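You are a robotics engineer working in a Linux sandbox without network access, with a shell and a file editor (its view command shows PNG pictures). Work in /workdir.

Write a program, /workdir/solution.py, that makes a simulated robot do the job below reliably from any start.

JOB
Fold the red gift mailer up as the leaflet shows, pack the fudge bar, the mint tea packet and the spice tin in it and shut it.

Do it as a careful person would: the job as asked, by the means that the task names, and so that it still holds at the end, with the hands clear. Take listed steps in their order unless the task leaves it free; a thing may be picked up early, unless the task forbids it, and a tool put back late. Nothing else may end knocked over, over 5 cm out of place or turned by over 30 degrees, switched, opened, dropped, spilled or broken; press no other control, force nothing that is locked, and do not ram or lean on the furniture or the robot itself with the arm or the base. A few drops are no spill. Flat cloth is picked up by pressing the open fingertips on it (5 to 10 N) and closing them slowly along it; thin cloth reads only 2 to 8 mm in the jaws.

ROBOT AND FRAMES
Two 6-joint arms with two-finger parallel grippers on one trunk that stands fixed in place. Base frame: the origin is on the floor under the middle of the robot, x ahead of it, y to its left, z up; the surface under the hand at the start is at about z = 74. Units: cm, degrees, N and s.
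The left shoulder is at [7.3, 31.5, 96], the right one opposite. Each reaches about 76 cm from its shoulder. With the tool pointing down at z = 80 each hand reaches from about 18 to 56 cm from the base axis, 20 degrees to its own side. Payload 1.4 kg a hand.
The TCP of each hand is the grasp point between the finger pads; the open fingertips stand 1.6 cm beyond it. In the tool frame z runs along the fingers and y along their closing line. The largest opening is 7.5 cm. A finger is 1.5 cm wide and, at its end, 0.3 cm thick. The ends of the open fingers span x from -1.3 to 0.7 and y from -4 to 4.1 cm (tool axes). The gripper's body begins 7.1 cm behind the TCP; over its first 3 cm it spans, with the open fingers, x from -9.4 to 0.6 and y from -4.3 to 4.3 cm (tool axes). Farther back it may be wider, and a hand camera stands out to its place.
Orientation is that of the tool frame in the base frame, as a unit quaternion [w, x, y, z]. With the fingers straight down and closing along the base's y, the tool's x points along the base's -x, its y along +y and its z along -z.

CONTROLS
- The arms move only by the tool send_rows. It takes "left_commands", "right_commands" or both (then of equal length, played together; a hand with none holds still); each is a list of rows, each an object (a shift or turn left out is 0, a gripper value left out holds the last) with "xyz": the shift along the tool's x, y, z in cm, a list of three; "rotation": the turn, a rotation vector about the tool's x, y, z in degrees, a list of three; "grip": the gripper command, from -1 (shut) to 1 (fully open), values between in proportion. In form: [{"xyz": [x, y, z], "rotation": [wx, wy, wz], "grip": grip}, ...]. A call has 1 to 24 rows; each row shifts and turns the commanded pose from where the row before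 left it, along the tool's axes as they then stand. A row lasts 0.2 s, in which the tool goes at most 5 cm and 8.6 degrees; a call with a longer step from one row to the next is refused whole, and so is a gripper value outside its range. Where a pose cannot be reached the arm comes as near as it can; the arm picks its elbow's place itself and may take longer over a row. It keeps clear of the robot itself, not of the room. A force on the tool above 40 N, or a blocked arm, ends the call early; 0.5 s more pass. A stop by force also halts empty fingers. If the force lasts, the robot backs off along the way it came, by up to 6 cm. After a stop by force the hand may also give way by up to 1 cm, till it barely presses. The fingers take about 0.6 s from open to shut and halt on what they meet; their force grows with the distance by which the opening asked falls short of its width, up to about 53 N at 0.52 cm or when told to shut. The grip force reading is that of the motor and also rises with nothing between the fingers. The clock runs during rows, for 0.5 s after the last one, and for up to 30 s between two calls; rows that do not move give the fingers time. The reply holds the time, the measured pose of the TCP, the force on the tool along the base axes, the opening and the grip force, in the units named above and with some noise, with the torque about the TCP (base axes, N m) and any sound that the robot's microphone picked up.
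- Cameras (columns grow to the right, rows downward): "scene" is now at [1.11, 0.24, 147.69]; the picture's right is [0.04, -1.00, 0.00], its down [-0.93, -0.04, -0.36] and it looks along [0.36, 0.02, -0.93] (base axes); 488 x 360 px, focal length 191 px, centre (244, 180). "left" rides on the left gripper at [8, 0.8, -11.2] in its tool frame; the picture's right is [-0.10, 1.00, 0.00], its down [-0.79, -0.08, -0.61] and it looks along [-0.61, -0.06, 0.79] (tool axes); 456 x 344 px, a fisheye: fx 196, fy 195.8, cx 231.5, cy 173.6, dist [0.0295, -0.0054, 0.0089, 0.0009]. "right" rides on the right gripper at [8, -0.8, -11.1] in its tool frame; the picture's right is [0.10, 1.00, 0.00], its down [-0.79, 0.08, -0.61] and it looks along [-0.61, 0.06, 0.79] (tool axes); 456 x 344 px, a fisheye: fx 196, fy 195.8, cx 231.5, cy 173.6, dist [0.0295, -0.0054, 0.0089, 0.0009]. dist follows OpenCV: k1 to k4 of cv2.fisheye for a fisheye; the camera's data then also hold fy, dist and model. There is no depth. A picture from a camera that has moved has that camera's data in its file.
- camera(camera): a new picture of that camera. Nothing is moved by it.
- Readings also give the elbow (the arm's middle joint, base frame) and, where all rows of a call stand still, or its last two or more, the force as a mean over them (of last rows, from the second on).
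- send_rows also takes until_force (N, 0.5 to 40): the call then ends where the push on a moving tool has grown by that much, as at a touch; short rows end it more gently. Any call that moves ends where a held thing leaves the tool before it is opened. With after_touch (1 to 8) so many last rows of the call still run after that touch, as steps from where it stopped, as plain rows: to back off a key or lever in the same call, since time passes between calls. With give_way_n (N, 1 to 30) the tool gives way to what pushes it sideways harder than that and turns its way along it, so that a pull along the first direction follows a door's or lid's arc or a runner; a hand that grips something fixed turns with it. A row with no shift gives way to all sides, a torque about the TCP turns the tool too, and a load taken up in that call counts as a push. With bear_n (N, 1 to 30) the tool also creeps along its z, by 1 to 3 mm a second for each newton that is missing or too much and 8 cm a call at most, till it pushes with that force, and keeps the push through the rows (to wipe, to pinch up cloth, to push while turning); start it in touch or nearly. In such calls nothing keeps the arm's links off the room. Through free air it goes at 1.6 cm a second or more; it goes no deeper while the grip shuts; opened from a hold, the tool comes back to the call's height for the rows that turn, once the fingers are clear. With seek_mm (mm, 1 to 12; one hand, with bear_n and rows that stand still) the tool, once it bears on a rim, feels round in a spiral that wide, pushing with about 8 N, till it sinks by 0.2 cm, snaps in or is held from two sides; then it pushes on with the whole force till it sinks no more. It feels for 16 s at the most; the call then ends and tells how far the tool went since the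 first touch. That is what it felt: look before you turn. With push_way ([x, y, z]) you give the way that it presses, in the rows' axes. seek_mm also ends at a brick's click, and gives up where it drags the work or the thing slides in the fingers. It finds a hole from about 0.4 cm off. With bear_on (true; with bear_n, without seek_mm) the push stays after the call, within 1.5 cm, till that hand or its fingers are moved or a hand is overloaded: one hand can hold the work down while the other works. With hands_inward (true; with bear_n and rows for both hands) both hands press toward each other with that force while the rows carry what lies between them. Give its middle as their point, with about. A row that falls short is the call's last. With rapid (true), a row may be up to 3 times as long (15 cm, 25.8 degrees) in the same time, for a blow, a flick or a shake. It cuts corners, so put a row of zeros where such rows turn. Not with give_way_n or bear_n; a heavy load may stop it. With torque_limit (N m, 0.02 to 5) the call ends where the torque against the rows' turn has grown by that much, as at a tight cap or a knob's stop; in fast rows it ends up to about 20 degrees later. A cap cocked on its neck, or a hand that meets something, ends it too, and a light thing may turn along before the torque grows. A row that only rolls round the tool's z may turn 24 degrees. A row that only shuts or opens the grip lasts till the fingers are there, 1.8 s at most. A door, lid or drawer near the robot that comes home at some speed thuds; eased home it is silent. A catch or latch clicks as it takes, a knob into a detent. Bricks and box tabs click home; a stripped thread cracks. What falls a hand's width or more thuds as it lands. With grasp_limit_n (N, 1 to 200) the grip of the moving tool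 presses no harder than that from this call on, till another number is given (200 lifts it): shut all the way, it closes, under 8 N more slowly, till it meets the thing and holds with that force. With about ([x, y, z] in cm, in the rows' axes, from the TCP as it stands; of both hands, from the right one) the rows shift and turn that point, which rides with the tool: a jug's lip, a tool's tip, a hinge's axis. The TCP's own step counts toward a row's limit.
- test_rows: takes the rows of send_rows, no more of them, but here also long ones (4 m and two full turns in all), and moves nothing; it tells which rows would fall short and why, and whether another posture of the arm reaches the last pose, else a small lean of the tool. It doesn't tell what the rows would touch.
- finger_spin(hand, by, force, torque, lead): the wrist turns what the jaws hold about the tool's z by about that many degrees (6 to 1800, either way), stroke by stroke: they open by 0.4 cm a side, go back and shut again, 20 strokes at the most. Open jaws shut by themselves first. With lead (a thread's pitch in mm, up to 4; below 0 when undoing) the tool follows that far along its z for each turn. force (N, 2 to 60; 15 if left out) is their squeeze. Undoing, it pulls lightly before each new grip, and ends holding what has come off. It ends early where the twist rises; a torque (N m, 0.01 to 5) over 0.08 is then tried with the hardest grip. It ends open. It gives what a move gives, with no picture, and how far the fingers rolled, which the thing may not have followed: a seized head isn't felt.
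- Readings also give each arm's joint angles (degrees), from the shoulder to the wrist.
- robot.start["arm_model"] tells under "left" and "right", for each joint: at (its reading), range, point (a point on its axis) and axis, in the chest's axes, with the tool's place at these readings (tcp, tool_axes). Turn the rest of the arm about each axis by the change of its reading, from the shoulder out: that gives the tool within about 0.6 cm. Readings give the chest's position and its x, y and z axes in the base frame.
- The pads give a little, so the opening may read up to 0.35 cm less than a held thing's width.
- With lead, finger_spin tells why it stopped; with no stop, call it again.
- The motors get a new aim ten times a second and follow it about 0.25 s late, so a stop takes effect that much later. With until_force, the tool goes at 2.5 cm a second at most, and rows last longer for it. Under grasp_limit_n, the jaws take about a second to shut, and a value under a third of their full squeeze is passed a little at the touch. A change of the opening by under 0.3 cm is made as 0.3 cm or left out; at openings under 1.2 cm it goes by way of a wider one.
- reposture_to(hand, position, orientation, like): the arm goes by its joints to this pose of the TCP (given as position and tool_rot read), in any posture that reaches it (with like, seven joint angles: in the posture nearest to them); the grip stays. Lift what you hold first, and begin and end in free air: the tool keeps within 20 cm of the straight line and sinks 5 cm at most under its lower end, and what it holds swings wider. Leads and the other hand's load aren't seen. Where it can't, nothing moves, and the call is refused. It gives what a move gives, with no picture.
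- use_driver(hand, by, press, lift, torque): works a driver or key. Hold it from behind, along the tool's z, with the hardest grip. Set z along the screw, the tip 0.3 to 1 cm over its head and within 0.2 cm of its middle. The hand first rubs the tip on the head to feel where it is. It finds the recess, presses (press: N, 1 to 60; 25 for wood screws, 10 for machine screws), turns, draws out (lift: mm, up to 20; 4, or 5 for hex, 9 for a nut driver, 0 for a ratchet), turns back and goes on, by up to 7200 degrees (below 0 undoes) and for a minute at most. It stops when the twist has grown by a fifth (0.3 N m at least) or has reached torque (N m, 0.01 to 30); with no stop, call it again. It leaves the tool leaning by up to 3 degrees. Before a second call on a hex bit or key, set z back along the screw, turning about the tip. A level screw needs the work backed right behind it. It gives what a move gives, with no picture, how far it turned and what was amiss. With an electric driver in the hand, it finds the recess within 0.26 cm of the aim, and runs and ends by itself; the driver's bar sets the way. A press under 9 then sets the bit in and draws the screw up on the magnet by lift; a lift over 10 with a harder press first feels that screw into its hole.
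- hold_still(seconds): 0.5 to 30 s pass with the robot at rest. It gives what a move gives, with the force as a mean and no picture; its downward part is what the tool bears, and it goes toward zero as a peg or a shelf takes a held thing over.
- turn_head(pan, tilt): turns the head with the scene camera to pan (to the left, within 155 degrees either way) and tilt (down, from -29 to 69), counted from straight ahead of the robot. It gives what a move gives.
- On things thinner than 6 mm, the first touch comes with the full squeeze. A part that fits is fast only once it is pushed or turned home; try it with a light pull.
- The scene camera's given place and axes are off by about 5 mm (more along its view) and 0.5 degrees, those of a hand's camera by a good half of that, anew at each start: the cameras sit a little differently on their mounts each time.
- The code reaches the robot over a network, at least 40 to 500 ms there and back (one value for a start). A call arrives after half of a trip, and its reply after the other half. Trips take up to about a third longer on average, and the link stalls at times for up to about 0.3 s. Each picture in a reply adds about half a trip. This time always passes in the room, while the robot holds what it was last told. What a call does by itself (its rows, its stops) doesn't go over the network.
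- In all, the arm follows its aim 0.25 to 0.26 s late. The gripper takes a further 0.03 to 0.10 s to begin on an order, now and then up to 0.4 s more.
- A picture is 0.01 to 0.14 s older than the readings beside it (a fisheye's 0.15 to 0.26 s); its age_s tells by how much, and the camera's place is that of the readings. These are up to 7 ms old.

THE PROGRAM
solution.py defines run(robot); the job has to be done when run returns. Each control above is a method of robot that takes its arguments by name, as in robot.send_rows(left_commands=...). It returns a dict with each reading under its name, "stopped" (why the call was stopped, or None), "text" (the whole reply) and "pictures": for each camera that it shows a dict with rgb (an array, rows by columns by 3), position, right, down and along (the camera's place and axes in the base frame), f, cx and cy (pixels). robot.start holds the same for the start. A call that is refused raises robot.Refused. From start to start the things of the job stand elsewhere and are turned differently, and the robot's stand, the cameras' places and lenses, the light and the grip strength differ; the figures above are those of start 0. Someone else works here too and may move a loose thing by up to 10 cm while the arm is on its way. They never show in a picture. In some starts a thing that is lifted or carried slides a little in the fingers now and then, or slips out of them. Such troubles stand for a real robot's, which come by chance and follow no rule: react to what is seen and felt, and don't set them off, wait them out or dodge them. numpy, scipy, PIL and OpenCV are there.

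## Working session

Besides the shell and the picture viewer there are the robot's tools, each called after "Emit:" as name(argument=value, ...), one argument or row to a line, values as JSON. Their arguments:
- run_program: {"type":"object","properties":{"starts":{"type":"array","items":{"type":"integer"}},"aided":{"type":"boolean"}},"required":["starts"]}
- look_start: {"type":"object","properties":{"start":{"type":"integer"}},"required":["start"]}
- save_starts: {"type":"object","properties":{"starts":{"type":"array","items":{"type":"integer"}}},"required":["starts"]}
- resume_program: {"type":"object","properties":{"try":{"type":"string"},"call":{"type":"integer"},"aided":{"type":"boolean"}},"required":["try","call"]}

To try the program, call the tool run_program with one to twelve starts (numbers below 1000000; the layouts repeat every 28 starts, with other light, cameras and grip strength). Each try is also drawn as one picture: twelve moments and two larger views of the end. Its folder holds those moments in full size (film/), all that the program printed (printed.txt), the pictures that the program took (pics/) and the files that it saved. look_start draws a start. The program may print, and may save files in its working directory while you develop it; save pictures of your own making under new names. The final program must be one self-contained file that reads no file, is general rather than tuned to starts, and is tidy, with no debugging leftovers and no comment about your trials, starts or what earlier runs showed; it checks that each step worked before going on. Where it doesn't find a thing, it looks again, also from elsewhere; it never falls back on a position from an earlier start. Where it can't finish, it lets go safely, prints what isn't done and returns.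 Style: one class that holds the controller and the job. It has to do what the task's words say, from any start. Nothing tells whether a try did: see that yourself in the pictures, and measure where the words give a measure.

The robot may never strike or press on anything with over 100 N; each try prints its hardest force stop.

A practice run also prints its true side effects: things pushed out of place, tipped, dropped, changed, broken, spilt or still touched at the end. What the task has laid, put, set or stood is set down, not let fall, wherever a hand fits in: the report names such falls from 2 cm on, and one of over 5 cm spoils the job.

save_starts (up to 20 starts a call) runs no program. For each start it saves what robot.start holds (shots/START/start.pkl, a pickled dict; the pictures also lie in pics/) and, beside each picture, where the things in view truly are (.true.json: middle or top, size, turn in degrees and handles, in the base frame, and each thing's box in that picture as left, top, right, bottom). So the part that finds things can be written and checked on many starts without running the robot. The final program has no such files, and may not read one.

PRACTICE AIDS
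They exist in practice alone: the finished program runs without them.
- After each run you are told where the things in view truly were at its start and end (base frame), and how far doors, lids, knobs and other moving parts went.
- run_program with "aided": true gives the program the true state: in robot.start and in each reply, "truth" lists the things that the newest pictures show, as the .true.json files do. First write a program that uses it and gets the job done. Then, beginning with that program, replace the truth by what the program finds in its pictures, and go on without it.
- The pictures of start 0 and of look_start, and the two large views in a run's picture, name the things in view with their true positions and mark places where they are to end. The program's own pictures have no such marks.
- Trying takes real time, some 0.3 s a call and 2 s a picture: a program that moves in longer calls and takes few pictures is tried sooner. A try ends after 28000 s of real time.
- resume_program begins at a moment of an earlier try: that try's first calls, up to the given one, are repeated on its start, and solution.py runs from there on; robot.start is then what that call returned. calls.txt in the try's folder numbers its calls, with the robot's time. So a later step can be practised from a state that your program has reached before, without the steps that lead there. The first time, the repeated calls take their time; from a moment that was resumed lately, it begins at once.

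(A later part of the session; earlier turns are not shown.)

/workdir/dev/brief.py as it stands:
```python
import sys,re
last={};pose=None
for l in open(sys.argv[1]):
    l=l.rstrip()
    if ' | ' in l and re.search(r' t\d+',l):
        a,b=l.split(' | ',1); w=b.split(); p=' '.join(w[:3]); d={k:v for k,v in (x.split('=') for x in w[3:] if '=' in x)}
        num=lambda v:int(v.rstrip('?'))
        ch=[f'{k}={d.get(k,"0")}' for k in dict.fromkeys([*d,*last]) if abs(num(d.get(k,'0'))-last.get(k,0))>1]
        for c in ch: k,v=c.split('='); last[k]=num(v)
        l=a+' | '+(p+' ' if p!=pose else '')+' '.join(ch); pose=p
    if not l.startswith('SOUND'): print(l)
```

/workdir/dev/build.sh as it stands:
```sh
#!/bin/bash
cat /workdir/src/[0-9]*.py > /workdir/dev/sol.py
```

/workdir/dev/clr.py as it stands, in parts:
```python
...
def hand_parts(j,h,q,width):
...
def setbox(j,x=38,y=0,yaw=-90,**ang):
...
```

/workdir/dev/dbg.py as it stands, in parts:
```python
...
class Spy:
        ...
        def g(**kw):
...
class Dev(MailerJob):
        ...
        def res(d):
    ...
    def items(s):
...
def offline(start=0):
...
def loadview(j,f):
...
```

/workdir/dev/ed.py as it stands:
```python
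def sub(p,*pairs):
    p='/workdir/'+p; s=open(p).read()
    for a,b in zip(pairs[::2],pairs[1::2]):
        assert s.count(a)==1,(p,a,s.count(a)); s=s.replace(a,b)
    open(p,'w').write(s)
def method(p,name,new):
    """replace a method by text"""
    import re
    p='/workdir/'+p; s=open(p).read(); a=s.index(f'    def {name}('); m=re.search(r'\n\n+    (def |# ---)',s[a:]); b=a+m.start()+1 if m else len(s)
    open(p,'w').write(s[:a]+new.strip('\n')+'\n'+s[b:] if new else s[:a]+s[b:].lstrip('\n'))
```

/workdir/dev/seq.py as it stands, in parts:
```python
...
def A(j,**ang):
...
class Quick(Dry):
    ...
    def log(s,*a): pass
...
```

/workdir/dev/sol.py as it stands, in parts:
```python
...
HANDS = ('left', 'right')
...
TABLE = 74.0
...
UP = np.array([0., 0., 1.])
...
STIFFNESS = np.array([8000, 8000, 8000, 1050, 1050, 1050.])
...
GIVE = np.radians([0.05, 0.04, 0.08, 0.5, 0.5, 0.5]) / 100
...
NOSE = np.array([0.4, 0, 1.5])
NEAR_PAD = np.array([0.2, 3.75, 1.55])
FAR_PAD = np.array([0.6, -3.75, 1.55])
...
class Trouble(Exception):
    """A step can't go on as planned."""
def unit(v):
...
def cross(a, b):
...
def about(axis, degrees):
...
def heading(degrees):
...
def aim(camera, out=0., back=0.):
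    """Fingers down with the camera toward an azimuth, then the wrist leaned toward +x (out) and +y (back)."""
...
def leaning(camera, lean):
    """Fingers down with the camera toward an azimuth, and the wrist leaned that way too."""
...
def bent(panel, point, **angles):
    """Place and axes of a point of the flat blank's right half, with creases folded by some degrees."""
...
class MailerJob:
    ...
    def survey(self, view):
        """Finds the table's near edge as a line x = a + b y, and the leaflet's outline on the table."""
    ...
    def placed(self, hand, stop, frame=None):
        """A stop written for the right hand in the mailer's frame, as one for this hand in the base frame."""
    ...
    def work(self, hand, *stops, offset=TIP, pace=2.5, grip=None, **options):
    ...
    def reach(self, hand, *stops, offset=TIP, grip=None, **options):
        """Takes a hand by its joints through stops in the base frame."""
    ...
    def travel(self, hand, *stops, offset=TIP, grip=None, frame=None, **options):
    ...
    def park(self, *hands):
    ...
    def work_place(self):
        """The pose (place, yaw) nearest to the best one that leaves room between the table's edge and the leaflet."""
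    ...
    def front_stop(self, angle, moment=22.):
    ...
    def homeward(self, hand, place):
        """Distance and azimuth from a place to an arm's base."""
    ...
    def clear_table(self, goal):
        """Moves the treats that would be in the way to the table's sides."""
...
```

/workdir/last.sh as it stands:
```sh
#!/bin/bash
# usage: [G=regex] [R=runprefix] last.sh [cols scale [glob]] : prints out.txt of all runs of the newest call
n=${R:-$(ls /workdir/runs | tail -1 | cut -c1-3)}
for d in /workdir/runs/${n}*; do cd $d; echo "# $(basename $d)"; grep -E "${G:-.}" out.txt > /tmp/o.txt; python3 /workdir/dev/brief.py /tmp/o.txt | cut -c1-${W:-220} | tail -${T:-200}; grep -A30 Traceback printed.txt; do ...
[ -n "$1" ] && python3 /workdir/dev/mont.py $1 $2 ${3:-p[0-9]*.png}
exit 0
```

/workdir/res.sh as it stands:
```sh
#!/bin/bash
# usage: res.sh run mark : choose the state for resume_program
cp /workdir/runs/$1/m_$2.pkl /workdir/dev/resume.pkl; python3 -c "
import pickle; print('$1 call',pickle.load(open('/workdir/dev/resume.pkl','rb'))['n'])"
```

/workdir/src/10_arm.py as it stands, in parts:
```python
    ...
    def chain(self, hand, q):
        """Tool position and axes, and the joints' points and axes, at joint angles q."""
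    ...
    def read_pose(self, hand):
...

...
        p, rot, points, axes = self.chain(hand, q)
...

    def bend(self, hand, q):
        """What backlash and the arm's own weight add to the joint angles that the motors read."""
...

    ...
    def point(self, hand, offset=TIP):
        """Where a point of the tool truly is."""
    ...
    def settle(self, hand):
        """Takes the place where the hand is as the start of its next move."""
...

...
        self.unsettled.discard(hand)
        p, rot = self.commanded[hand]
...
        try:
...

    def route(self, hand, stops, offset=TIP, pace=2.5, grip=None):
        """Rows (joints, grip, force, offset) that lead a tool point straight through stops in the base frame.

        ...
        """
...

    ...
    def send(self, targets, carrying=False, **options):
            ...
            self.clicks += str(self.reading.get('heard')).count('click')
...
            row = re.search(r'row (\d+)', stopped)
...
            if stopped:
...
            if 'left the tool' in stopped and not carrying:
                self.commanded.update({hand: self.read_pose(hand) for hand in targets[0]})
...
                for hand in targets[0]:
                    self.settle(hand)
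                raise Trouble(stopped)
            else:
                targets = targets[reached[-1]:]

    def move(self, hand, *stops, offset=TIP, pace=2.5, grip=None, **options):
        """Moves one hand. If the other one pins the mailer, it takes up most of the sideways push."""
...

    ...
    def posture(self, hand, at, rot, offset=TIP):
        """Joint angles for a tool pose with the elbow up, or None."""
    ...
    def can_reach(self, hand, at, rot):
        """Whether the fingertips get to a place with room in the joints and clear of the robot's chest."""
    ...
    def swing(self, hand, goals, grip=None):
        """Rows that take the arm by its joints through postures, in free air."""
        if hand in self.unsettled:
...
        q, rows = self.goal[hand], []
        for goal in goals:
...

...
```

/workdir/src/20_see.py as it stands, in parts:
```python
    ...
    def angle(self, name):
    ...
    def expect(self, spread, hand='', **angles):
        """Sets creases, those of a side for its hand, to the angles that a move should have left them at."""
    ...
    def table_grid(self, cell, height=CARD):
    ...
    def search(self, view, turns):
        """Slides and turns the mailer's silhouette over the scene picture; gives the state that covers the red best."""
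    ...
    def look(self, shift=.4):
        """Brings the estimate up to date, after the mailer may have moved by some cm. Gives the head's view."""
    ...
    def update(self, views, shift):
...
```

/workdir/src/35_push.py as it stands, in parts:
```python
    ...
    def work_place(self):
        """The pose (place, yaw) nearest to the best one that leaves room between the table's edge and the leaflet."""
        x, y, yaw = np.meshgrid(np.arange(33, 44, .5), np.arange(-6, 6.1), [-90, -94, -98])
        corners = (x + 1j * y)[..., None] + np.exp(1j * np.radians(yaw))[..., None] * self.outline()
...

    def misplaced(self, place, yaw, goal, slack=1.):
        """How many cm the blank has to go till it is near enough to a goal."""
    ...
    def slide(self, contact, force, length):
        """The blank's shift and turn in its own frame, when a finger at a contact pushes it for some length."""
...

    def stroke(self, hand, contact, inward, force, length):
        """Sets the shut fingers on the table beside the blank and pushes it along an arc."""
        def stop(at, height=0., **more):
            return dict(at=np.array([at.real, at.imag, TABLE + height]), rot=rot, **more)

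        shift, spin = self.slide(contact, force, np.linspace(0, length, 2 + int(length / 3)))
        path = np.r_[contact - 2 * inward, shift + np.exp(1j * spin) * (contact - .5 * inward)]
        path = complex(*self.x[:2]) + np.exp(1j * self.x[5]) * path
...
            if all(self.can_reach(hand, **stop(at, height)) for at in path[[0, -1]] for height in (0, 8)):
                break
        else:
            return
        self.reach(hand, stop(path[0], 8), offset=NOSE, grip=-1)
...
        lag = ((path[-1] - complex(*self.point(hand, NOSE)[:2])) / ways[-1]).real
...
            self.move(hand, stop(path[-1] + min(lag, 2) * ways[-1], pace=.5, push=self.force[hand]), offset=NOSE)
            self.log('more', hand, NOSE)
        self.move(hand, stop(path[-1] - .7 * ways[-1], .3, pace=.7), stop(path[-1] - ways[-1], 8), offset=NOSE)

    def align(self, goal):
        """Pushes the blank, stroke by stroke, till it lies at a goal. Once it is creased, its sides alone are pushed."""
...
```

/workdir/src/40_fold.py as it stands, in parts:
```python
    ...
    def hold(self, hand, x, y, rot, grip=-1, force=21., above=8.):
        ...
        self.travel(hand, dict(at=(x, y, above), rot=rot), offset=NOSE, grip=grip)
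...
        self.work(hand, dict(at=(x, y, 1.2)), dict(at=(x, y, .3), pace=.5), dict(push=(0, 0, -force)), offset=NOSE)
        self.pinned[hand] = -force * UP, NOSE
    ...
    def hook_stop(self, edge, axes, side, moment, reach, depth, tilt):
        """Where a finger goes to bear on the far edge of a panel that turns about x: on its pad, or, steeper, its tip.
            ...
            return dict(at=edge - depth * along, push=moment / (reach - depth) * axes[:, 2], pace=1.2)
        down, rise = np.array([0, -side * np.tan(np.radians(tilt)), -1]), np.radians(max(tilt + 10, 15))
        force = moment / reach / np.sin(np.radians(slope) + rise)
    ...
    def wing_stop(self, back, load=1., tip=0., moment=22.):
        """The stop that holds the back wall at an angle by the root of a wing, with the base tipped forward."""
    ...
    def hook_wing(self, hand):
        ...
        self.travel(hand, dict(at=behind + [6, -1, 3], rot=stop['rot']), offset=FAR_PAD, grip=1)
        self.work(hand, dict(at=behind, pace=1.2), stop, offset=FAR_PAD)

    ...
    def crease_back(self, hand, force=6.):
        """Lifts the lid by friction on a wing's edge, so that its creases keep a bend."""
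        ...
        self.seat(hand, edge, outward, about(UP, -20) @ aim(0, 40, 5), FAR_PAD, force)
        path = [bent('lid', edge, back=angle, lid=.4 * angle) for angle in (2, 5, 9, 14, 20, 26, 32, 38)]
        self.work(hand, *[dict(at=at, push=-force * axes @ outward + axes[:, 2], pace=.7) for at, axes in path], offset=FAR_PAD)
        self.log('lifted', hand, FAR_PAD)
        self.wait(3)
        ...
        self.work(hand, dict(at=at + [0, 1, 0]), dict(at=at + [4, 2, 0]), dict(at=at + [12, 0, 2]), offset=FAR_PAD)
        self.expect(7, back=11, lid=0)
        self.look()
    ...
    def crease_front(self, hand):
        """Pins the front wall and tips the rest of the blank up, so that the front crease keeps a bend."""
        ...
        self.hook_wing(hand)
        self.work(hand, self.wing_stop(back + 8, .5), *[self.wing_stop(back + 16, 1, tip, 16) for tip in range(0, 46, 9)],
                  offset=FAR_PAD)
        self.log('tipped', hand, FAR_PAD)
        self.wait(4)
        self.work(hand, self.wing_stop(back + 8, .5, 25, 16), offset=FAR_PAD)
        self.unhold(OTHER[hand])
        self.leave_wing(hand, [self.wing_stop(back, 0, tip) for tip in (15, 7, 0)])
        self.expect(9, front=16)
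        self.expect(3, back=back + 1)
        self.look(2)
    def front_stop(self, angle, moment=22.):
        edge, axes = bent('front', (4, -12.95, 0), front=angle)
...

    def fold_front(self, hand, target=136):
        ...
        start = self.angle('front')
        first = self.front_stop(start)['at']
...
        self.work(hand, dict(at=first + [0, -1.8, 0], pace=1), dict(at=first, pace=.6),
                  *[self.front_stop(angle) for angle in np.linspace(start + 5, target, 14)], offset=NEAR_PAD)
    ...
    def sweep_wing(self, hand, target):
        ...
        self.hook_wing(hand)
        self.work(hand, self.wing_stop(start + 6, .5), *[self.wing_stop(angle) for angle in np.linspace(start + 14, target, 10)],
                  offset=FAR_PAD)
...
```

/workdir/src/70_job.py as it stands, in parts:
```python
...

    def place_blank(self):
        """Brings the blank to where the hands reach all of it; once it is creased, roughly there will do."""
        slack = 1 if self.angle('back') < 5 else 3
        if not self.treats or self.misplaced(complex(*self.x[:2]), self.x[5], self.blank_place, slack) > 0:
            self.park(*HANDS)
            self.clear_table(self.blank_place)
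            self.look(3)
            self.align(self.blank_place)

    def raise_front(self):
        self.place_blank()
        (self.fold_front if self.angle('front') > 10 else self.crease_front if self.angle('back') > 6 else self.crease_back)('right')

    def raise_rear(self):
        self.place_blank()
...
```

```bash
cd /workdir; W=150 T=3000 ./last.sh | grep -v '^==\|seen\|gripped\| set d' | head -100
```

```text
# 076_start0
36 >> the front wall is not up | 32.0,9.2,74.1 -108 t0 
103 L place_blank<raise_front [] | 
103 plan 4 [14.8  0. ] right 14.1+8.6j 9.0 to 34.6+15.1j -99 | 
105 pushed 90 d 6.1,11.7,-0.0 at 11.8,9.9,0.4 F 13,-4,12 | 32.7,10.7,74.1 -105 t0 
106 more d 4.2,12.3,-0.0 at 7.3,11.6,0.4 F 13,-3,9 | 33.8,14.0,74.2 -99 t0 
108 L align<place_blank [] | 33.8,14.1,74.2 -99 t0 
109 plan 3 [11.2  0. ] left -24.2-2.7j 13.0 to 34.6+1.8j -87 | 
112 pushed 345 d -11.9,-4.8,-0.0 at -12.4,-4.5,0.3 F -5,-3,7 | 35.2,2.3,74.2 -86 t0 
113 more d -11.3,-4.9,0.0 at -11.8,-4.6,0.3 F -5,-3,7 | 35.3,1.9,74.1 -86 t0 
115 L align<place_blank [] | 35.3,1.9,74.2 -86 t0 
115 plan 3 [9.6 0. ] left -17.0-5.2j 3.5 to 36.5+2.0j -93 | 
117 pushed 90 d -17.8,-2.3,-0.0 at -17.4,-7.5,0.2 F 2,-13,16 | 
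118 more d -18.2,-0.3,-0.0 at -17.5,-7.4,0.2 F 3,-14,15 | 
120 L align<place_blank [] | 
120 plan 2 [7. 0.] left -21.5-5.2j 6.0 to 37.0+2.3j -97 | 
122 pushed 90 d -22.7,0.2,-0.0 at -21.7,-7.2,0.2 F 3,-14,14 | 
123 more d -23.0,2.2,-0.0 at -21.9,-6.4,0.1 F 4,-14,15 | 
125 L align<place_blank [] | 37.4,2.2,74.2 -94 t0 
126 plan 1 [3.4 0. ] right 17.0-5.2j 3.5 to 38.3+1.0j -89 | front=-18 back=18
128 pushed 270 d 18.4,-2.5,-0.0 at 18.1,-7.9,0.1 F 0,-13,17 | front=0 back=0
129 more d 19.1,-0.6,-0.0 at 18.2,-7.8,0.1 F -3,-15,16 | 
131 L align<place_blank [] | 
131 plan 1 [3.4 0. ] right 21.5-5.2j 3.5 to 38.1+1.3j -89 | 
133 pushed 270 d 22.6,-2.3,-0.0 at 22.2,-7.6,0.1 F -2,-12,18 | 
134 more d 23.1,-0.4,-0.0 at 22.3,-7.5,0.1 F -3,-14,16 | 
136 L align<place_blank [] | 
136 plan 2 [6.4 0. ] right 14.3+19.5j 2.0 to 37.2+2.4j -92 | 
138 pushed 90 d 13.1,20.5,-0.0 at 15.3,19.6,0.1 F 9,-8,7 | 
139 more d 11.4,21.5,-0.0 at 12.4,21.2,0.0 F 8,-9,7 | 37.4,3.1,74.2 -90 t0 
141 L align<place_blank [] | 
147 L hold<crease_back [] | 37.5,3.0,74.1 -90 t0 
147 hold 18 d -0.1,-2.5,0.3 at -0.1,-3.4,0.4 F -2,-1,23 | 
149 seated d 10.2,22.7,-0.0 at 9.7,22.2,-0.1 F 0,13,-2 | 
151 lifted d 10.2,17.3,12.3 at 9.9,13.6,10.1 F -1,2,-1 | back=7 lid=-2
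157 L crease_back<raise_front [] | lid=0
158 >> the front wall is not up | 37.5,3.0,74.8 -90 t6 
164 L hold<crease_front [] | 37.5,3.0,74.1 -90 t0 
164 hold 21 d -0.0,-7.8,0.3 at -0.7,-8.7,0.3 F -1,0,28 | 
168 tipped d 9.9,7.2,22.5 at 10.1,7.5,22.5 F -1,8,2 | 36.5,3.0,77.4 -90 t34 front=34 back=38 lid=8 lo=4 rw=2 ro=4
176 L crease_front<raise_front [] | 35.9,3.3,75.3 -92 t11 front=16 back=12 lid=0 lo=0 rw=0 ro=0
176 >> the front wall is not up | 
182 L hold<fold_front [] | 35.7,3.3,74.1 -92 t0 
182 hold 21 d -4.0,3.7,0.3 at -4.7,3.7,0.3 F -1,-1,23 | 
NOTE 184 right hand out of reach, approached as far as the arm can row 2 (row 2: the arm would meet the robot's body; short by 0.6 cm and 0.0 degrees)
185 over d 4.0,-1.7,4.1 at 5.3,-11.5,1.7 F 4,-4,4 | front=7
186 held d 4.0,-1.7,4.1 at 5.2,-11.3,1.6 F 4,-4,3 | 
NOTE 187 right hand out of reach, approached as far as the arm can row 5 (row 5: the arm would meet the robot's body; short by 0.8 cm and 0.0 degrees)
191 L fold_front<raise_front [front+64] | 35.8,3.3,74.1 -92 t0 front=12
192 >> the front wall is not up | 35.9,3.3,75.4 -92 t12 
198 L hold<fold_front [] | 35.8,3.3,74.2 -92 t0 back=14
198 hold 21 d -4.0,3.6,0.3 at -3.9,5.1,0.3 F -1,-1,20 | 
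NOTE 200 right hand out of reach, approached as far as the arm can row 1 (row 1: the arm would meet the robot's body; short by 0.7 cm and 0.0 degrees)
201 over d 4.0,-1.7,4.1 at 5.7,-10.7,2.7 F 3,-5,1 | 
202 held d 4.0,-1.7,4.1 at 5.4,-10.5,2.9 F 3,-3,1 | 
NOTE 203 right hand out of reach, approached as far as the arm can row 7 (row 7: the arm would meet the robot's body; short by 0.8 cm and 0.0 degrees)
207 L fold_front<raise_front [front+65] | 
208 >> the front wall is not up | 36.8,3.8,75.5 -95 t14 
ABORT the front wall is not up
```

```bash
cd /workdir; python3 - <<'E'
import sys; sys.path.insert(0,'/workdir/dev')
from ed import *
sub('src/10_arm.py','''    def bend(self, hand, q):''','''    def compliance(self, hand, q, offset):
        """How many cm a tool point yields to each newton on it."""
        p, rot, points, axes = self.chain(hand, q)
        levers = cross(axes, p + rot @ offset - points)
        return levers.T * (1 / STIFFNESS + GIVE) @ levers

    def bend(self, hand, q):''',
'''        self.unsettled.discard(hand)
''','',
'''        if hand in self.unsettled:
            self.settle(hand)
        q, rows''','''        if hand in self.unsettled:
            self.anchor(hand)
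        q, rows''',
'''    def route(self, hand''','''    def anchor(self, hand):
        """After a move that was cut short, makes sure again of the pose that the robot's rows start from."""
        self.unsettled.discard(hand)
        p, rot = self.commanded[hand]
        x, y, z, w = Rotation.from_matrix(rot).as_quat()
        try:
            self.reading = self.robot.reposture_to(hand=hand, position=p.tolist(), orientation=[w, x, y, z],
                                                   like=list(self.reading[hand + '_joint angles']))
        except self.robot.Refused:
            self.unsettled.add(hand)

    def route(self, hand''')
s=open('src/10_arm.py').read()
a,b=s.index("            stopped = self.reading['stopped'] or self.shortfall()"),s.index("    def move(self, hand")
s=s[:a]+'''            short = next((f'{key}: {note}' for key, note in self.reading.items() if 'out of reach' in key), '')
            stopped = self.reading['stopped'] or short
            row = re.search(r'row (\\d+)', stopped)
            row = min(int(row[1]), len(reached) - 1) if row else len(reached) - 1
            if stopped:
                self.unsettled.update(targets[0])
            if 'left the tool' in stopped and not carrying:
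                self.commanded.update({hand: self.read_pose(hand) for hand in targets[0]})
                targets = targets[min(reached[row], len(targets) - 1):]
            elif self.reading['stopped'] or short and row < len(reached) - 1:
                for hand in targets[0]:
                    self.settle(hand)
                raise Trouble(stopped)
            else:
                targets = targets[reached[-1]:]

'''+s[b:]
open('src/10_arm.py','w').write(s)
sub('src/40_fold.py','''        p, tool, points, axes = self.chain(hand, self.goal[hand])
        levers = cross(axes, p + tool @ NOSE - above * UP - points)
        force = min(force, 11.3 / np.linalg.norm(levers.T @ (levers[:, 2] * (1 / STIFFNESS + GIVE))))
''','''        q = self.route(hand, [self.placed(hand, dict(at=(x, y, 0)))], NOSE)[-1][0]
        force = min(force, 11.8 / np.linalg.norm(self.compliance(hand, q, NOSE)[2]))
''')
method('src/35_push.py','stroke','''
    def stroke(self, hand, contact, inward, force, length):
        """Sets the shut fingers on the table beside the blank and pushes it along an arc."""
        def stop(at, height=0., **more):
            return dict(at=np.array([at.real, at.imag, TABLE + height]), rot=rot, **more)

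        shift, spin = self.slide(contact, force, np.linspace(0, length, 2 + int(length / 3)))
        path = np.r_[contact - 2 * inward, shift + np.exp(1j * spin) * (contact - .5 * inward)]
        path = complex(*self.x[:2]) + np.exp(1j * self.x[5]) * path
        ways, ahead = np.exp(1j * np.angle(np.diff(path))), np.degrees(np.angle(path[-1] - path[0]))
        options = []
        for aside in range(-90, 91, 30):
            for lean, forward in ((32, 0), (32, 12), (20, 12), (20, 24), (10, 24)):
                rot = about(heading(ahead + 90), forward) @ leaning(ahead + aside, lean)
                q = self.posture(hand, **stop(path[1]))
                if q is not None:
                    sinking = self.compliance(hand, q, NOSE)[2]
                    jamming = sinking @ heading(ahead) / sinking[2]
                    options.append((max(jamming, -.3) + .2 * abs(q[5]) + .005 * forward, len(options), rot))
        for cost, _, rot in sorted(options):
            if all(self.can_reach(hand, **stop(at, height)) for at in path[[0, -1]] for height in (0, 8)):
                break
        else:
            return
        self.reach(hand, stop(path[0], 8), offset=NOSE, grip=-1)
        self.move(hand, stop(path[0], 1), stop(path[0], pace=.5), dict(push=-3 * UP, rows=2),
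                  *[stop(at, pace=.8, push=(2 * way.real, 2 * way.imag, -3)) for at, way in zip(path[1:], ways)], offset=NOSE)
        self.log(f'pushed {np.degrees(np.arctan2(rot[1, 0], rot[0, 0])) - ahead:.0f} {cost:.2f}', hand, NOSE)
        lag = ((path[-1] - complex(*self.point(hand, NOSE)[:2])) / ways[-1]).real
        if lag > .4:
            self.move(hand, stop(path[-1] + min(lag, 2) * ways[-1], pace=.5, push=self.force[hand]), offset=NOSE)
            self.log('more', hand, NOSE)
        self.move(hand, stop(path[-1] - .7 * ways[-1], .3, pace=.7), stop(path[-1] - ways[-1], 8), offset=NOSE)
''')
sub('src/40_fold.py','''        return self.hook_stop(edge, axes, -1, moment, 7.3, 1.7, 12)''','''        tilt = np.interp(angle, (25, 70), (0, 12))
        return dict(self.hook_stop(edge, axes, -1, moment, 7.3, 1.7, tilt), rot=aim(0, 25, -tilt))''',
'''rot=aim(0, 25, -12)), offset=NEAR_PAD''','''rot=aim(0, 25)), offset=NEAR_PAD''',
'''np.radians(tilt + 10)''','''np.radians(max(tilt + 10, 15))''')
E
bash dev/build.sh; cd dev; cat > d2.py <<'E'
from seq import *
for x in (36.5,35,34,33,32):
    out=[]
    for name,ang,f in (('cb',0,lambda j:j.crease_back('right')),('cf',0,lambda j:j.crease_front('right')),('ff',14,lambda j:j.fold_front('right')),('rb',80,lambda j:j.raise_back('right')),('fb',80,lambda j:(A(j,back=32),j.fold_back('right')))):
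        j=Quick(); setbox(j,x,0,-90); j.notes={}; A(j,front=ang,back=12*(name!='cb'))
        try: f(j)
        except Trouble as e: j.notes['X']=1
        out.append(f'{name}:{j.notes}')
    print(x,*out)
E
python3 d2.py; grep -n "plat" clr.py | cut -c1-250
```

```text
36.5 cb:{} cf:{} ff:{} rb:{} fb:{}
35 cb:{} cf:{} ff:{} rb:{} fb:{}
34 cb:{} cf:{} ff:{'plat': np.float64(1.5)} rb:{} fb:{}
33 cb:{} cf:{} ff:{'plat': np.float64(0.5)} rb:{} fb:{}
32 cb:{} cf:{} ff:{'plat': np.float64(0.0)} rb:{} fb:{'plat': np.float64(1.7)}
31:TAB={'table':np.array([(x,y,z) for x in(15,90) for y in(-70,70) for z in(70,74)],float),'plat':np.array([(x,y,z) for x in(-10,15) for y in(-40,40) for z in(86,91)],float)}
43:            n=near(cmd[h],{'plat':TAB['plat']},2); out+=' cmd:'+n if n else ''
```

```bash
cd /workdir/dev; cat > d2.py <<'E'
from seq import *
j=Quick(); setbox(j,33,0,-90); A(j,front=14,back=12)
for yaw,out,tilt,xx in ((0,25,12,4),(0,25,3,4),(0,25,0,4),(10,25,3,4),(15,25,3,4),(10,35,3,4),(15,35,3,4),(0,15,3,4),(0,40,3,4),(0,25,3,7)):
    first=j.front_stop(14)['at']; first[0]=xx; res=[]
    for d in ([0,-1.8,6],[0,-1.8,0],[0,-1,3]):
        st=j.placed('right',dict(at=first+d,rot=about(UP,yaw)@aim(0,out,-tilt))); q=j.posture('right',st['at'],st['rot'],NEAR_PAD)
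        if q is None: res.append(None); continue
        C=hand_parts(j,'right',q,7.5); res.append(min((round(gjk(P,TAB['plat']),1),a) for a,P in C.items()))
    print(yaw,out,tilt,xx,[(float(r[0]),r[1]) if r else r for r in res],np.degrees(q).round())
E
python3 d2.py; cat > d3.py <<'E'
from dbg import *
for f in sorted(glob.glob('../runs/071_*')):
    s=int(f.split('start')[1]); j=offline(s); v,d=loadview(j,sorted(glob.glob(f+'/p*_scene.pkl'))[0]); j.survey(v); p=j.work_place(); g=j.table_grid(.5,0); L=g[j.leaflet_map==0]
    print(s,j.edge.round(2),'foot',L[:,0].min(),'y',L[L[:,0]<L[:,0].min()+4][:,1].min(),L[L[:,0]<L[:,0].min()+4][:,1].max(),p[0],round(np.degrees(p[1])))
E
python3 d3.py
```

```text
0 25 12 4 [(0.0, 'f+'), (0.0, 'rail'), (0.0, 'f+')] [ 60.  10. 144.  -2.  87. -32.]
0 25 3 4 [(0.5, 'f+'), (0.4, 'f+'), (1.2, 'f+')] [ 54.  14. 139.   5.  78. -34.]
0 25 0 4 [(1.0, 'f+'), (1.0, 'f+'), (1.8, 'f+')] [ 53.  15. 137.   7.  75. -34.]
10 25 3 4 [(0.0, 'f+'), (0.0, 'f+'), (0.4, 'f+')] [ 54.  15. 136.   8.  74. -44.]
15 25 3 4 [(0.0, 'f+'), (0.0, 'f+'), (0.0, 'f+')] [ 54.  16. 135.  10.  73. -49.]
10 35 3 4 [(0.3, 'f+'), (0.0, 'f+'), (0.7, 'f+')] [ 49.  13. 144.  -3.  65. -46.]
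15 35 3 4 [(0.2, 'f+'), (0.0, 'f+'), (0.5, 'f+')] [ 49.  14. 142.   0.  63. -51.]
0 15 3 4 [(0.5, 'f+'), (1.2, 'f+'), (1.3, 'f+')] [ 58.  19. 130.  17.  85. -32.]
0 40 3 4 [(0.5, 'f+'), (0.4, 'f+'), (1.2, 'f+')] [ 48.  11. 152. -16.  66. -36.]
0 25 3 7 [(0.5, 'f+'), (0.4, 'f+'), (1.2, 'f+')] [ 51.  10. 144.   4.  77. -38.]
0 [21.   -0.01] foot 71.0 y -25.0 18.0 (39+0j) -90
1 [20.5  -0.01] foot 71.5 y -20.0 22.0 (39+0j) -90
10 [20.5  -0.01] foot 73.0 y -11.0 22.5 (39+0j) -90
14 [20.25 -0.02] foot 71.0 y -18.0 24.0 (39+0j) -90
15 [20.75 -0.01] foot 71.0 y -5.0 15.5 (39+0j) -90
19 [26.    0.01] foot 78.0 y -13.0 15.0 (39+0j) -90
23 [21.5  -0.01] foot 69.5 y -28.0 7.5 (37+0j) -90
24 [21.  0.] foot 74.5 y -26.0 17.0 (39+0j) -90
25 [30.5  0. ] foot 86.5 y -13.0 30.5 (41+0j) -94
27 [19.  0.] foot 65.0 y 0.5 37.5 (36+0j) -90
6 [29.5   0.01] foot 79.0 y -5.5 18.0 (40+0j) -94
7 [20.25  0.  ] foot 64.0 y -17.5 1.5 (35.5+6j) -90
```

```bash
cd /workdir; python3 - <<'E'
import sys; sys.path.insert(0,'/workdir/dev')
from ed import *
sub('src/40_fold.py','''        tilt = np.interp(angle, (25, 70), (0, 12))
        return dict(self.hook_stop(edge, axes, -1, moment, 7.3, 1.7, tilt), rot=aim(0, 25, -tilt))''','''        tilt, depth = np.interp(angle, (25, 70), (3, 12)), np.clip(edge[2] - .4, .3, 1.7)
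        return dict(self.hook_stop(edge, axes, -1, moment, 7.3, depth, tilt), rot=about(UP, tilt - 12) @ aim(0, 25, -tilt))''',
'''        first = self.front_stop(start)['at']
        self.travel(hand, dict(at=first + [0, -1.8, 6], rot=aim(0, 25)), offset=NEAR_PAD, grip=1)
        self.work(hand, dict(at=first + [0, -1.8, 0], pace=1), dict(at=first, pace=.6),''','''        first = self.front_stop(start, 0)
        self.travel(hand, dict(first, at=first['at'] + [0, -.3, 6]), offset=NEAR_PAD, grip=1)
        self.work(hand, dict(at=first['at'] + [0, -1.2, 2.5]), dict(at=first['at'] + [0, -1.2, 0], pace=1), dict(first, pace=.6),''',
"np.radians(max(tilt + 10, 15))","np.radians(max(tilt + 10, 18))")
E
bash dev/build.sh; cd dev; cat > d2.py <<'E'
from seq import *
for x,y,yaw in ((34,0,-90),(33,0,-90),(33,0,-86),(33,0,-94),(35.5,6,-90),(34,8,-90),(34,-8,-90),(39,6,-90),(39,-6,-90),(41,3,-94),(41,-3,-94),(42,0,-92),(40,0,-87)):
    out=[]
    for name,ang,f in (('cb',0,lambda j:j.crease_back('right')),('cf',0,lambda j:j.crease_front('right')),('ff',14,lambda j:j.fold_front('right')),('rb',80,lambda j:j.raise_back('right')),('fb',80,lambda j:(A(j,back=32),j.fold_back('right'))),('tf',87,lambda j:(A(j,back=90),j.take_front('left')))):
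        j=Quick(); setbox(j,x,y,yaw); j.notes={}; A(j,front=ang,back=12*(name!='cb'))
        try: f(j)
        except Trouble as e: j.notes['X']=1
        if j.notes: out.append(f'{name}:'+','.join(f'{k}={v}' for k,v in j.notes.items()))
    print(x,y,yaw,*out)
E
python3 d2.py
```

```text
34 0 -90 ff:plat=1.9
33 0 -90 ff:plat=0.9
33 0 -86 ff:plat=1.5
33 0 -94 ff:plat=0.5 fb:plat=1.7
35.5 6 -90
34 8 -90 ff:plat=1.9
34 -8 -90 ff:plat=1.8
39 6 -90
39 -6 -90
41 3 -94
41 -3 -94
42 0 -92 cb:X=1 cf:elb=0.24 rb:elb=0.24
40 0 -87 cb:X=1 cf:elb=0.24 rb:elb=0.24
```

```bash
cd /workdir; python3 - <<'E'
import sys; sys.path.insert(0,'/workdir/dev')
from ed import *
sub('src/35_push.py',"np.arange(33, 44, .5), np.arange(-6, 6.1)","np.arange(35.5, 44, .5), np.arange(-6, 6.1)")
method('src/70_job.py','place_blank','''
    def place_blank(self):
        """Brings the blank to where the hands reach all of it; once it is creased, roughly there will do.

        Gives the hand that is nearer to its wing.
        """
        slack = 1 if self.angle('back') < 5 else 3.5
        if not self.treats or self.x[0] < 34.2 or self.misplaced(complex(*self.x[:2]), self.x[5], self.blank_place, slack) > 0:
            self.park(*HANDS)
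            self.clear_table(self.blank_place)
            self.look(3)
            self.align(self.blank_place)
        return min(HANDS, key=lambda hand: self.homeward(hand, self.placed(hand, dict(at=(10, 23, 0)))['at']))
''')
sub('src/70_job.py','''        self.place_blank()
        (self.fold_front if self.angle('front') > 10 else self.crease_front if self.angle('back') > 6 else self.crease_back)('right')''',
'''        hand = self.place_blank()
        (self.fold_front if self.angle('front') > 10 else self.crease_front if self.angle('back') > 5 else self.crease_back)(hand)''',
'''        self.place_blank()
        (self.fold_back if self.angle('back') > 22 else self.raise_back)('right')''','''        hand = self.place_blank()
        (self.fold_back if self.angle('back') > 22 else self.raise_back)(hand)''')
E
bash dev/build.sh; ./res.sh 075_start0 036
```

```text
075_start0 call 36
```

Emit:
resume_program(
  try="075_start0",
  call=36,
  aided=true,
)

```text
start 0: the program ran to its end; ended at 321 s after 144 calls; force stops 0; side effects: none; picture: runs/077_start0/film.png
truly, at the start (base frame, cm): red gift mailer middle [32.0, 9.2, 74.1], turned -108.0 degrees; fudge bar middle [42.1, 36.6, 74.9], turned 139.0 degrees; red gift mailer inside top [32.4, 9.0, 74.3], turned -108.0 degrees; mint tea packet middle [54.6, 30.0, 74.9], turned -149.0 degrees; spice tin middle [58.2, -20.1, 74.9], turned -178.0 degrees; red gift mailer right outer wall middle [28.0, -3.2, 74.1], turned to -0.0 degrees (shut 90.0, open 0.0); red gift mailer right wall top middle [26.8, -7.0, 74.1], turned to 0.0 degrees (shut 90.0, open 0.0); red gift mailer right inner wall middle [25.6, -10.7, 74.1], turned to 0.0 degrees (shut 90.0, open 0.0); red gift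 mailer right front ear middle [19.7, 1.0, 74.1], turned to -0.0 degrees (shut 90.0, open 0.0); red gift mailer right back ear middle [37.2, -4.6, 74.1], turned to 0.0 degrees (shut 90.0, open 0.0); red gift mailer front wall middle [23.2, 12.0, 74.1], turned to -0.0 degrees (shut 90.0, open 0.0); red gift mailer back wall middle [40.9, 6.3, 74.1], turned to -0.0 degrees (shut 90.0, open 0.0); red gift mailer right lid wing middle [46.2, -6.9, 74.1], turned to 0.0 degrees (shut 90.0, open 0.0); red gift mailer lid middle [49.6, 3.5, 74.1], turned to -0.0 degrees (shut 90.0, open 0.0); red gift mailer left front ear middle [26.8, 22.9, 74.1], turned to -0.0 degrees (shut 90.0, open 0.0); red gift mailer left outer wall middle [36.0, 21.5, 74.1], turned to -0.0 degrees (shut 90.0, open 0.0)
truly, at the end (base frame, cm): red gift mailer middle [38.6, 1.4, 74.9], turned -88.0 degrees; fudge bar middle [47.2, 47.0, 74.9], turned -158.0 degrees; red gift mailer inside top [39.0, 1.5, 75.0], turned -88.0 degrees; red gift mailer front wall middle [29.4, 1.1, 76.1], turned to -0.0 degrees (shut 90.0, open 0.0); red gift mailer left lid wing middle [56.6, 12.9, 74.2], turned to -0.2 degrees (shut 90.0, open 0.0); red gift mailer right front ear middle [29.9, -10.4, 76.1], turned to 0.0 degrees (shut 90.0, open 0.0); red gift mailer left back ear middle [47.3, 13.2, 74.2], turned to -0.1 degrees (shut 90.0, open 0.0); red gift mailer left front ear middle [29.2, 12.7, 76.1], turned to 0.0 degrees (shut 90.0, open 0.0); red gift mailer right outer wall middle [39.0, -11.5, 74.9], turned to 0.2 degrees (shut 90.0, open 0.0); red gift mailer left outer wall middle [38.2, 14.4, 74.9], turned to 0.0 degrees (shut 90.0, open 0.0); red gift mailer lid middle [57.0, 2.0, 74.2], turned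 to -1.1 degrees (shut 90.0, open 0.0); red gift mailer back wall middle [47.9, 1.7, 74.2], turned to 8.0 degrees (shut 90.0, open 0.0); red gift mailer tuck flap middle [65.8, 2.3, 74.2], turned to 0.8 degrees (shut 90.0, open 0.0); red gift mailer left wall top middle [38.1, 18.4, 74.9], turned to -0.0 degrees (shut 90.0, open 0.0); red gift mailer left inner wall middle [37.9, 22.3, 74.9], turned to -0.0 degrees (shut 90.0, open 0.0); red gift mailer right back ear middle [48.1, -9.8, 74.2], turned to -0.1 degrees (shut 90.0, open 0.0)
truly, parts that move: red gift mailer right outer wall turns from 90 (shut) to 0 (open) degrees: -0 at the start, -0 to 0.2 on the way, 0.2 at the end; red gift mailer right wall top turns from 90 (shut) to 0 (open) degrees: 0 at the start, 0 to 0 on the way, -0 at the end; red gift mailer right inner wall turns from 90 (shut) to 0 (open) degrees: 0 at the start, 0 to 0 on the way, -0 at the end; red gift mailer right front ear turns from 90 (shut) to 0 (open) degrees: -0 at the start, -0 to -0 on the way, 0 at the end; red gift mailer right back ear turns from 90 (shut) to 0 (open) degrees: 0 at the start, -0.1 to 0 on the way, -0.1 at the end; red gift mailer front wall turns from 90 (shut) to 0 (open) degrees: -0 at the start, -0 to -0 on the way, -0 at the end; red gift mailer back wall turns from 90 (shut) to 0 (open) degrees: -0 at the start, -0 to 33.7 on the way, 8 at the end; red gift mailer right lid wing turns from 90 (shut) to 0 (open) degrees: 0 at the start, -0.1 to 0 on the way, -0.1 at the end
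```

```bash
cd /workdir; W=150 T=3000 ./last.sh | grep -v '^==\|seen\|gripped\| set d\| held d' | head -110
```

```text
# 077_start0
36 >> the front wall is not up | 32.0,9.2,74.1 -108 t0 
103 L place_blank<raise_front [] | 
103 plan 4 [14.8  0. ] right 14.1+8.6j 9.0 to 34.6+15.1j -99 | 
105 pushed 94 0.59 d 6.1,11.7,-0.0 at 5.9,12.0,0.3 F 11,-4,6 | 34.1,15.1,74.2 -97 t0 
107 L align<place_blank [] | 
108 plan 3 [11.2  0. ] left -24.2-2.7j 13.0 to 35.2+2.9j -86 | 
111 pushed 0 -0.09 d -11.9,-4.8,-0.0 at -12.6,-4.6,0.3 F -6,-3,5 | 35.8,3.7,74.1 -85 t0 
112 more d -11.1,-4.9,0.0 at -12.1,-4.7,0.2 F -8,-3,7 | 36.0,3.3,74.2 -85 t0 
114 L align<place_blank [] | 36.0,3.2,74.2 -84 t0 
114 plan 2 [7. 0.] left -14.3+19.5j 6.0 to 36.0+1.5j -96 | 
116 pushed -97 0.58 d -9.5,22.2,-0.0 at -9.3,22.6,0.2 F -8,-11,6 | 35.9,1.3,74.2 -93 t0 
118 L align<place_blank [] | 35.9,1.3,74.1 -94 t0 
119 plan 2 [6.4 0. ] right 17.0-5.2j 3.5 to 37.1+0.6j -88 | front=11 back=-10 lid=10
121 pushed -94 0.00 d 17.8,-2.3,-0.0 at 17.7,-0.7,0.1 F 1,-5,7 | 38.8,0.9,74.1 -84 t0 front=0 back=0 lid=0
123 L align<place_blank [] | 38.8,0.9,74.2 -84 t0 
123 plan 2 [6.3 0. ] right 17.0+5.2j 2.0 to 37.6+1.0j -89 | 
125 pushed 30 -0.25 d 16.9,3.7,0.0 at 17.0,3.7,0.2 F 0,6,1 | 38.0,1.1,74.2 -87 t0 
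127 L align<place_blank [] | 
133 L hold<crease_back [] | 38.0,1.2,74.1 -88 t0 
133 hold 21 d 0.1,-2.6,0.3 at 0.3,-3.7,0.2 F 3,-3,26 | 
135 seated d -10.2,22.7,-0.0 at -9.6,22.1,-0.1 F -2,10,-3 | 
137 lifted d -10.2,17.3,12.3 at -9.7,12.6,9.9 F 1,3,0 | back=8 lid=-2
143 L crease_back<raise_front [] | lid=0
144 >> the front wall is not up | 38.1,1.2,74.8 -87 t7 
150 L hold<crease_front [] | 38.1,1.3,74.2 -88 t0 lid=-2
150 hold 21 d 0.1,-7.9,0.3 at 0.7,-9.1,0.3 F 1,-2,27 | 
154 tipped d -9.9,7.2,22.5 at -9.7,6.4,22.6 F 2,6,1 | 
162 L crease_front<raise_front [] | 38.4,1.4,74.9 -88 t7 lid=0
162 >> the front wall is not up | 
168 L hold<crease_front [] | 38.4,1.4,74.2 -88 t0 
168 hold 21 d 0.1,-7.8,0.3 at 0.9,-8.9,0.3 F -0,-1,27 | 
172 tipped d -9.9,7.0,22.5 at -9.8,6.4,22.6 F 1,8,2 | lid=-2
180 L crease_front<raise_front [] | 38.6,1.4,74.9 -88 t7 lid=0
180 >> the front wall is not up | 
ABORT the front wall is not up
```

```bash
cd /workdir; python3 - <<'E'
import sys; sys.path.insert(0,'/workdir/dev')
from ed import *
sub('src/40_fold.py',"np.radians(max(tilt + 10, 18))","np.radians(tilt + 10)",
'''self.work(hand, dict(at=behind, pace=1.2), stop, offset=FAR_PAD)''','''self.work(hand, dict(at=behind, pace=1.2), stop, dict(push=(0, np.interp(self.angle('back'), (10, 40), (-3, -1)), 0), rows=2),
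                  offset=FAR_PAD)''',
'''dict(first, pace=.6),
''','''dict(first, pace=.6),
                  dict(push=(0, 3, 0), rows=2),
''',
'''        path = [bent('lid', edge, back=angle, lid=.4 * angle) for angle in (2, 5, 9, 14, 20, 26, 32, 38)]
        self.work(hand, *[dict(at=at, push=-force * axes @ outward + axes[:, 2], pace=.7) for at, axes in path], offset=FAR_PAD)
''','''        stops = []
        for angle in (2, 5, 9, 14, 20, 26, 32, 38, 44):
            at, axes = bent('lid', edge, back=angle, lid=min(.4 * angle, 9))
            inward = min(force, 1.3 / np.tan(np.radians(max(angle - 6, 1))))
            stops.append(dict(at=at, push=1.3 * bent('back', edge, back=1.1 * angle)[1][:, 2] - inward * unit(at * [0, 1, 1] + [6, -5.65, 0]),
                              pace=.7))
        self.work(hand, *stops, offset=FAR_PAD)
''',
'''self.expect(7, back=11, lid=0)''','''self.expect(7, back=13, lid=0)''',
'''self.wing_stop(back + 8, .5), *[self.wing_stop(back + 16, 1, tip, 16) for tip in range(0, 46, 9)],
                  offset=FAR_PAD)''','''self.wing_stop(back + 2), self.wing_stop(18),
                  *[self.wing_stop(28, 1, tip, 16) for tip in range(0, 46, 9)], offset=FAR_PAD)''',
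'''self.work(hand, self.wing_stop(back + 8, .5, 25, 16), offset=FAR_PAD)''','''self.work(hand, self.wing_stop(20, .5, 25, 16), offset=FAR_PAD)''',
'''[self.wing_stop(back, 0, tip) for tip in (15, 7, 0)]''','''[self.wing_stop(13, 0, tip) for tip in (15, 7, 0)]''',
'''self.expect(3, back=back + 1)''','''self.expect(4, back=max(back, 13))''',
'''self.wing_stop(start + 6, .5), *[''','''self.wing_stop(start + 3), *[''')
sub('src/35_push.py',"push=(2 * way.real, 2 * way.imag, -3)","push=(1.2 * way.real, 1.2 * way.imag, -3)")
E
sed -n '/def crease_back/,/def crease_front/p' src/40_fold.py | head -16 | tail -9; bash dev/build.sh; ls runs/077*/m_*; ./res.sh 077_start0 107 2>/dev/null
```

```text
            at, axes = bent('lid', edge, back=angle, lid=min(.4 * angle, 9))
            inward = min(force, 1.3 / np.tan(np.radians(max(angle - 6, 1))))
            stops.append(dict(at=at, push=1.3 * bent('back', edge, back=1.1 * angle)[1][:, 2] - inward * unit(at * [0, 1, 1] + [6, -5.65, 0]),
                              pace=.7))
        self.work(hand, *stops, offset=FAR_PAD)
        self.log('lifted', hand, FAR_PAD)
        self.wait(3)
        at = self.local(hand, FAR_PAD)
        self.work(hand, dict(at=at + [0, 1, 0]), dict(at=at + [4, 2, 0]), dict(at=at + [12, 0, 2]), offset=FAR_PAD)
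runs/077_start0/m_036.pkl
runs/077_start0/m_144.pkl
runs/077_start0/m_162.pkl
runs/077_start0/m_180.pkl
runs/077_start0/m_end.pkl
077_start0 call 36
```

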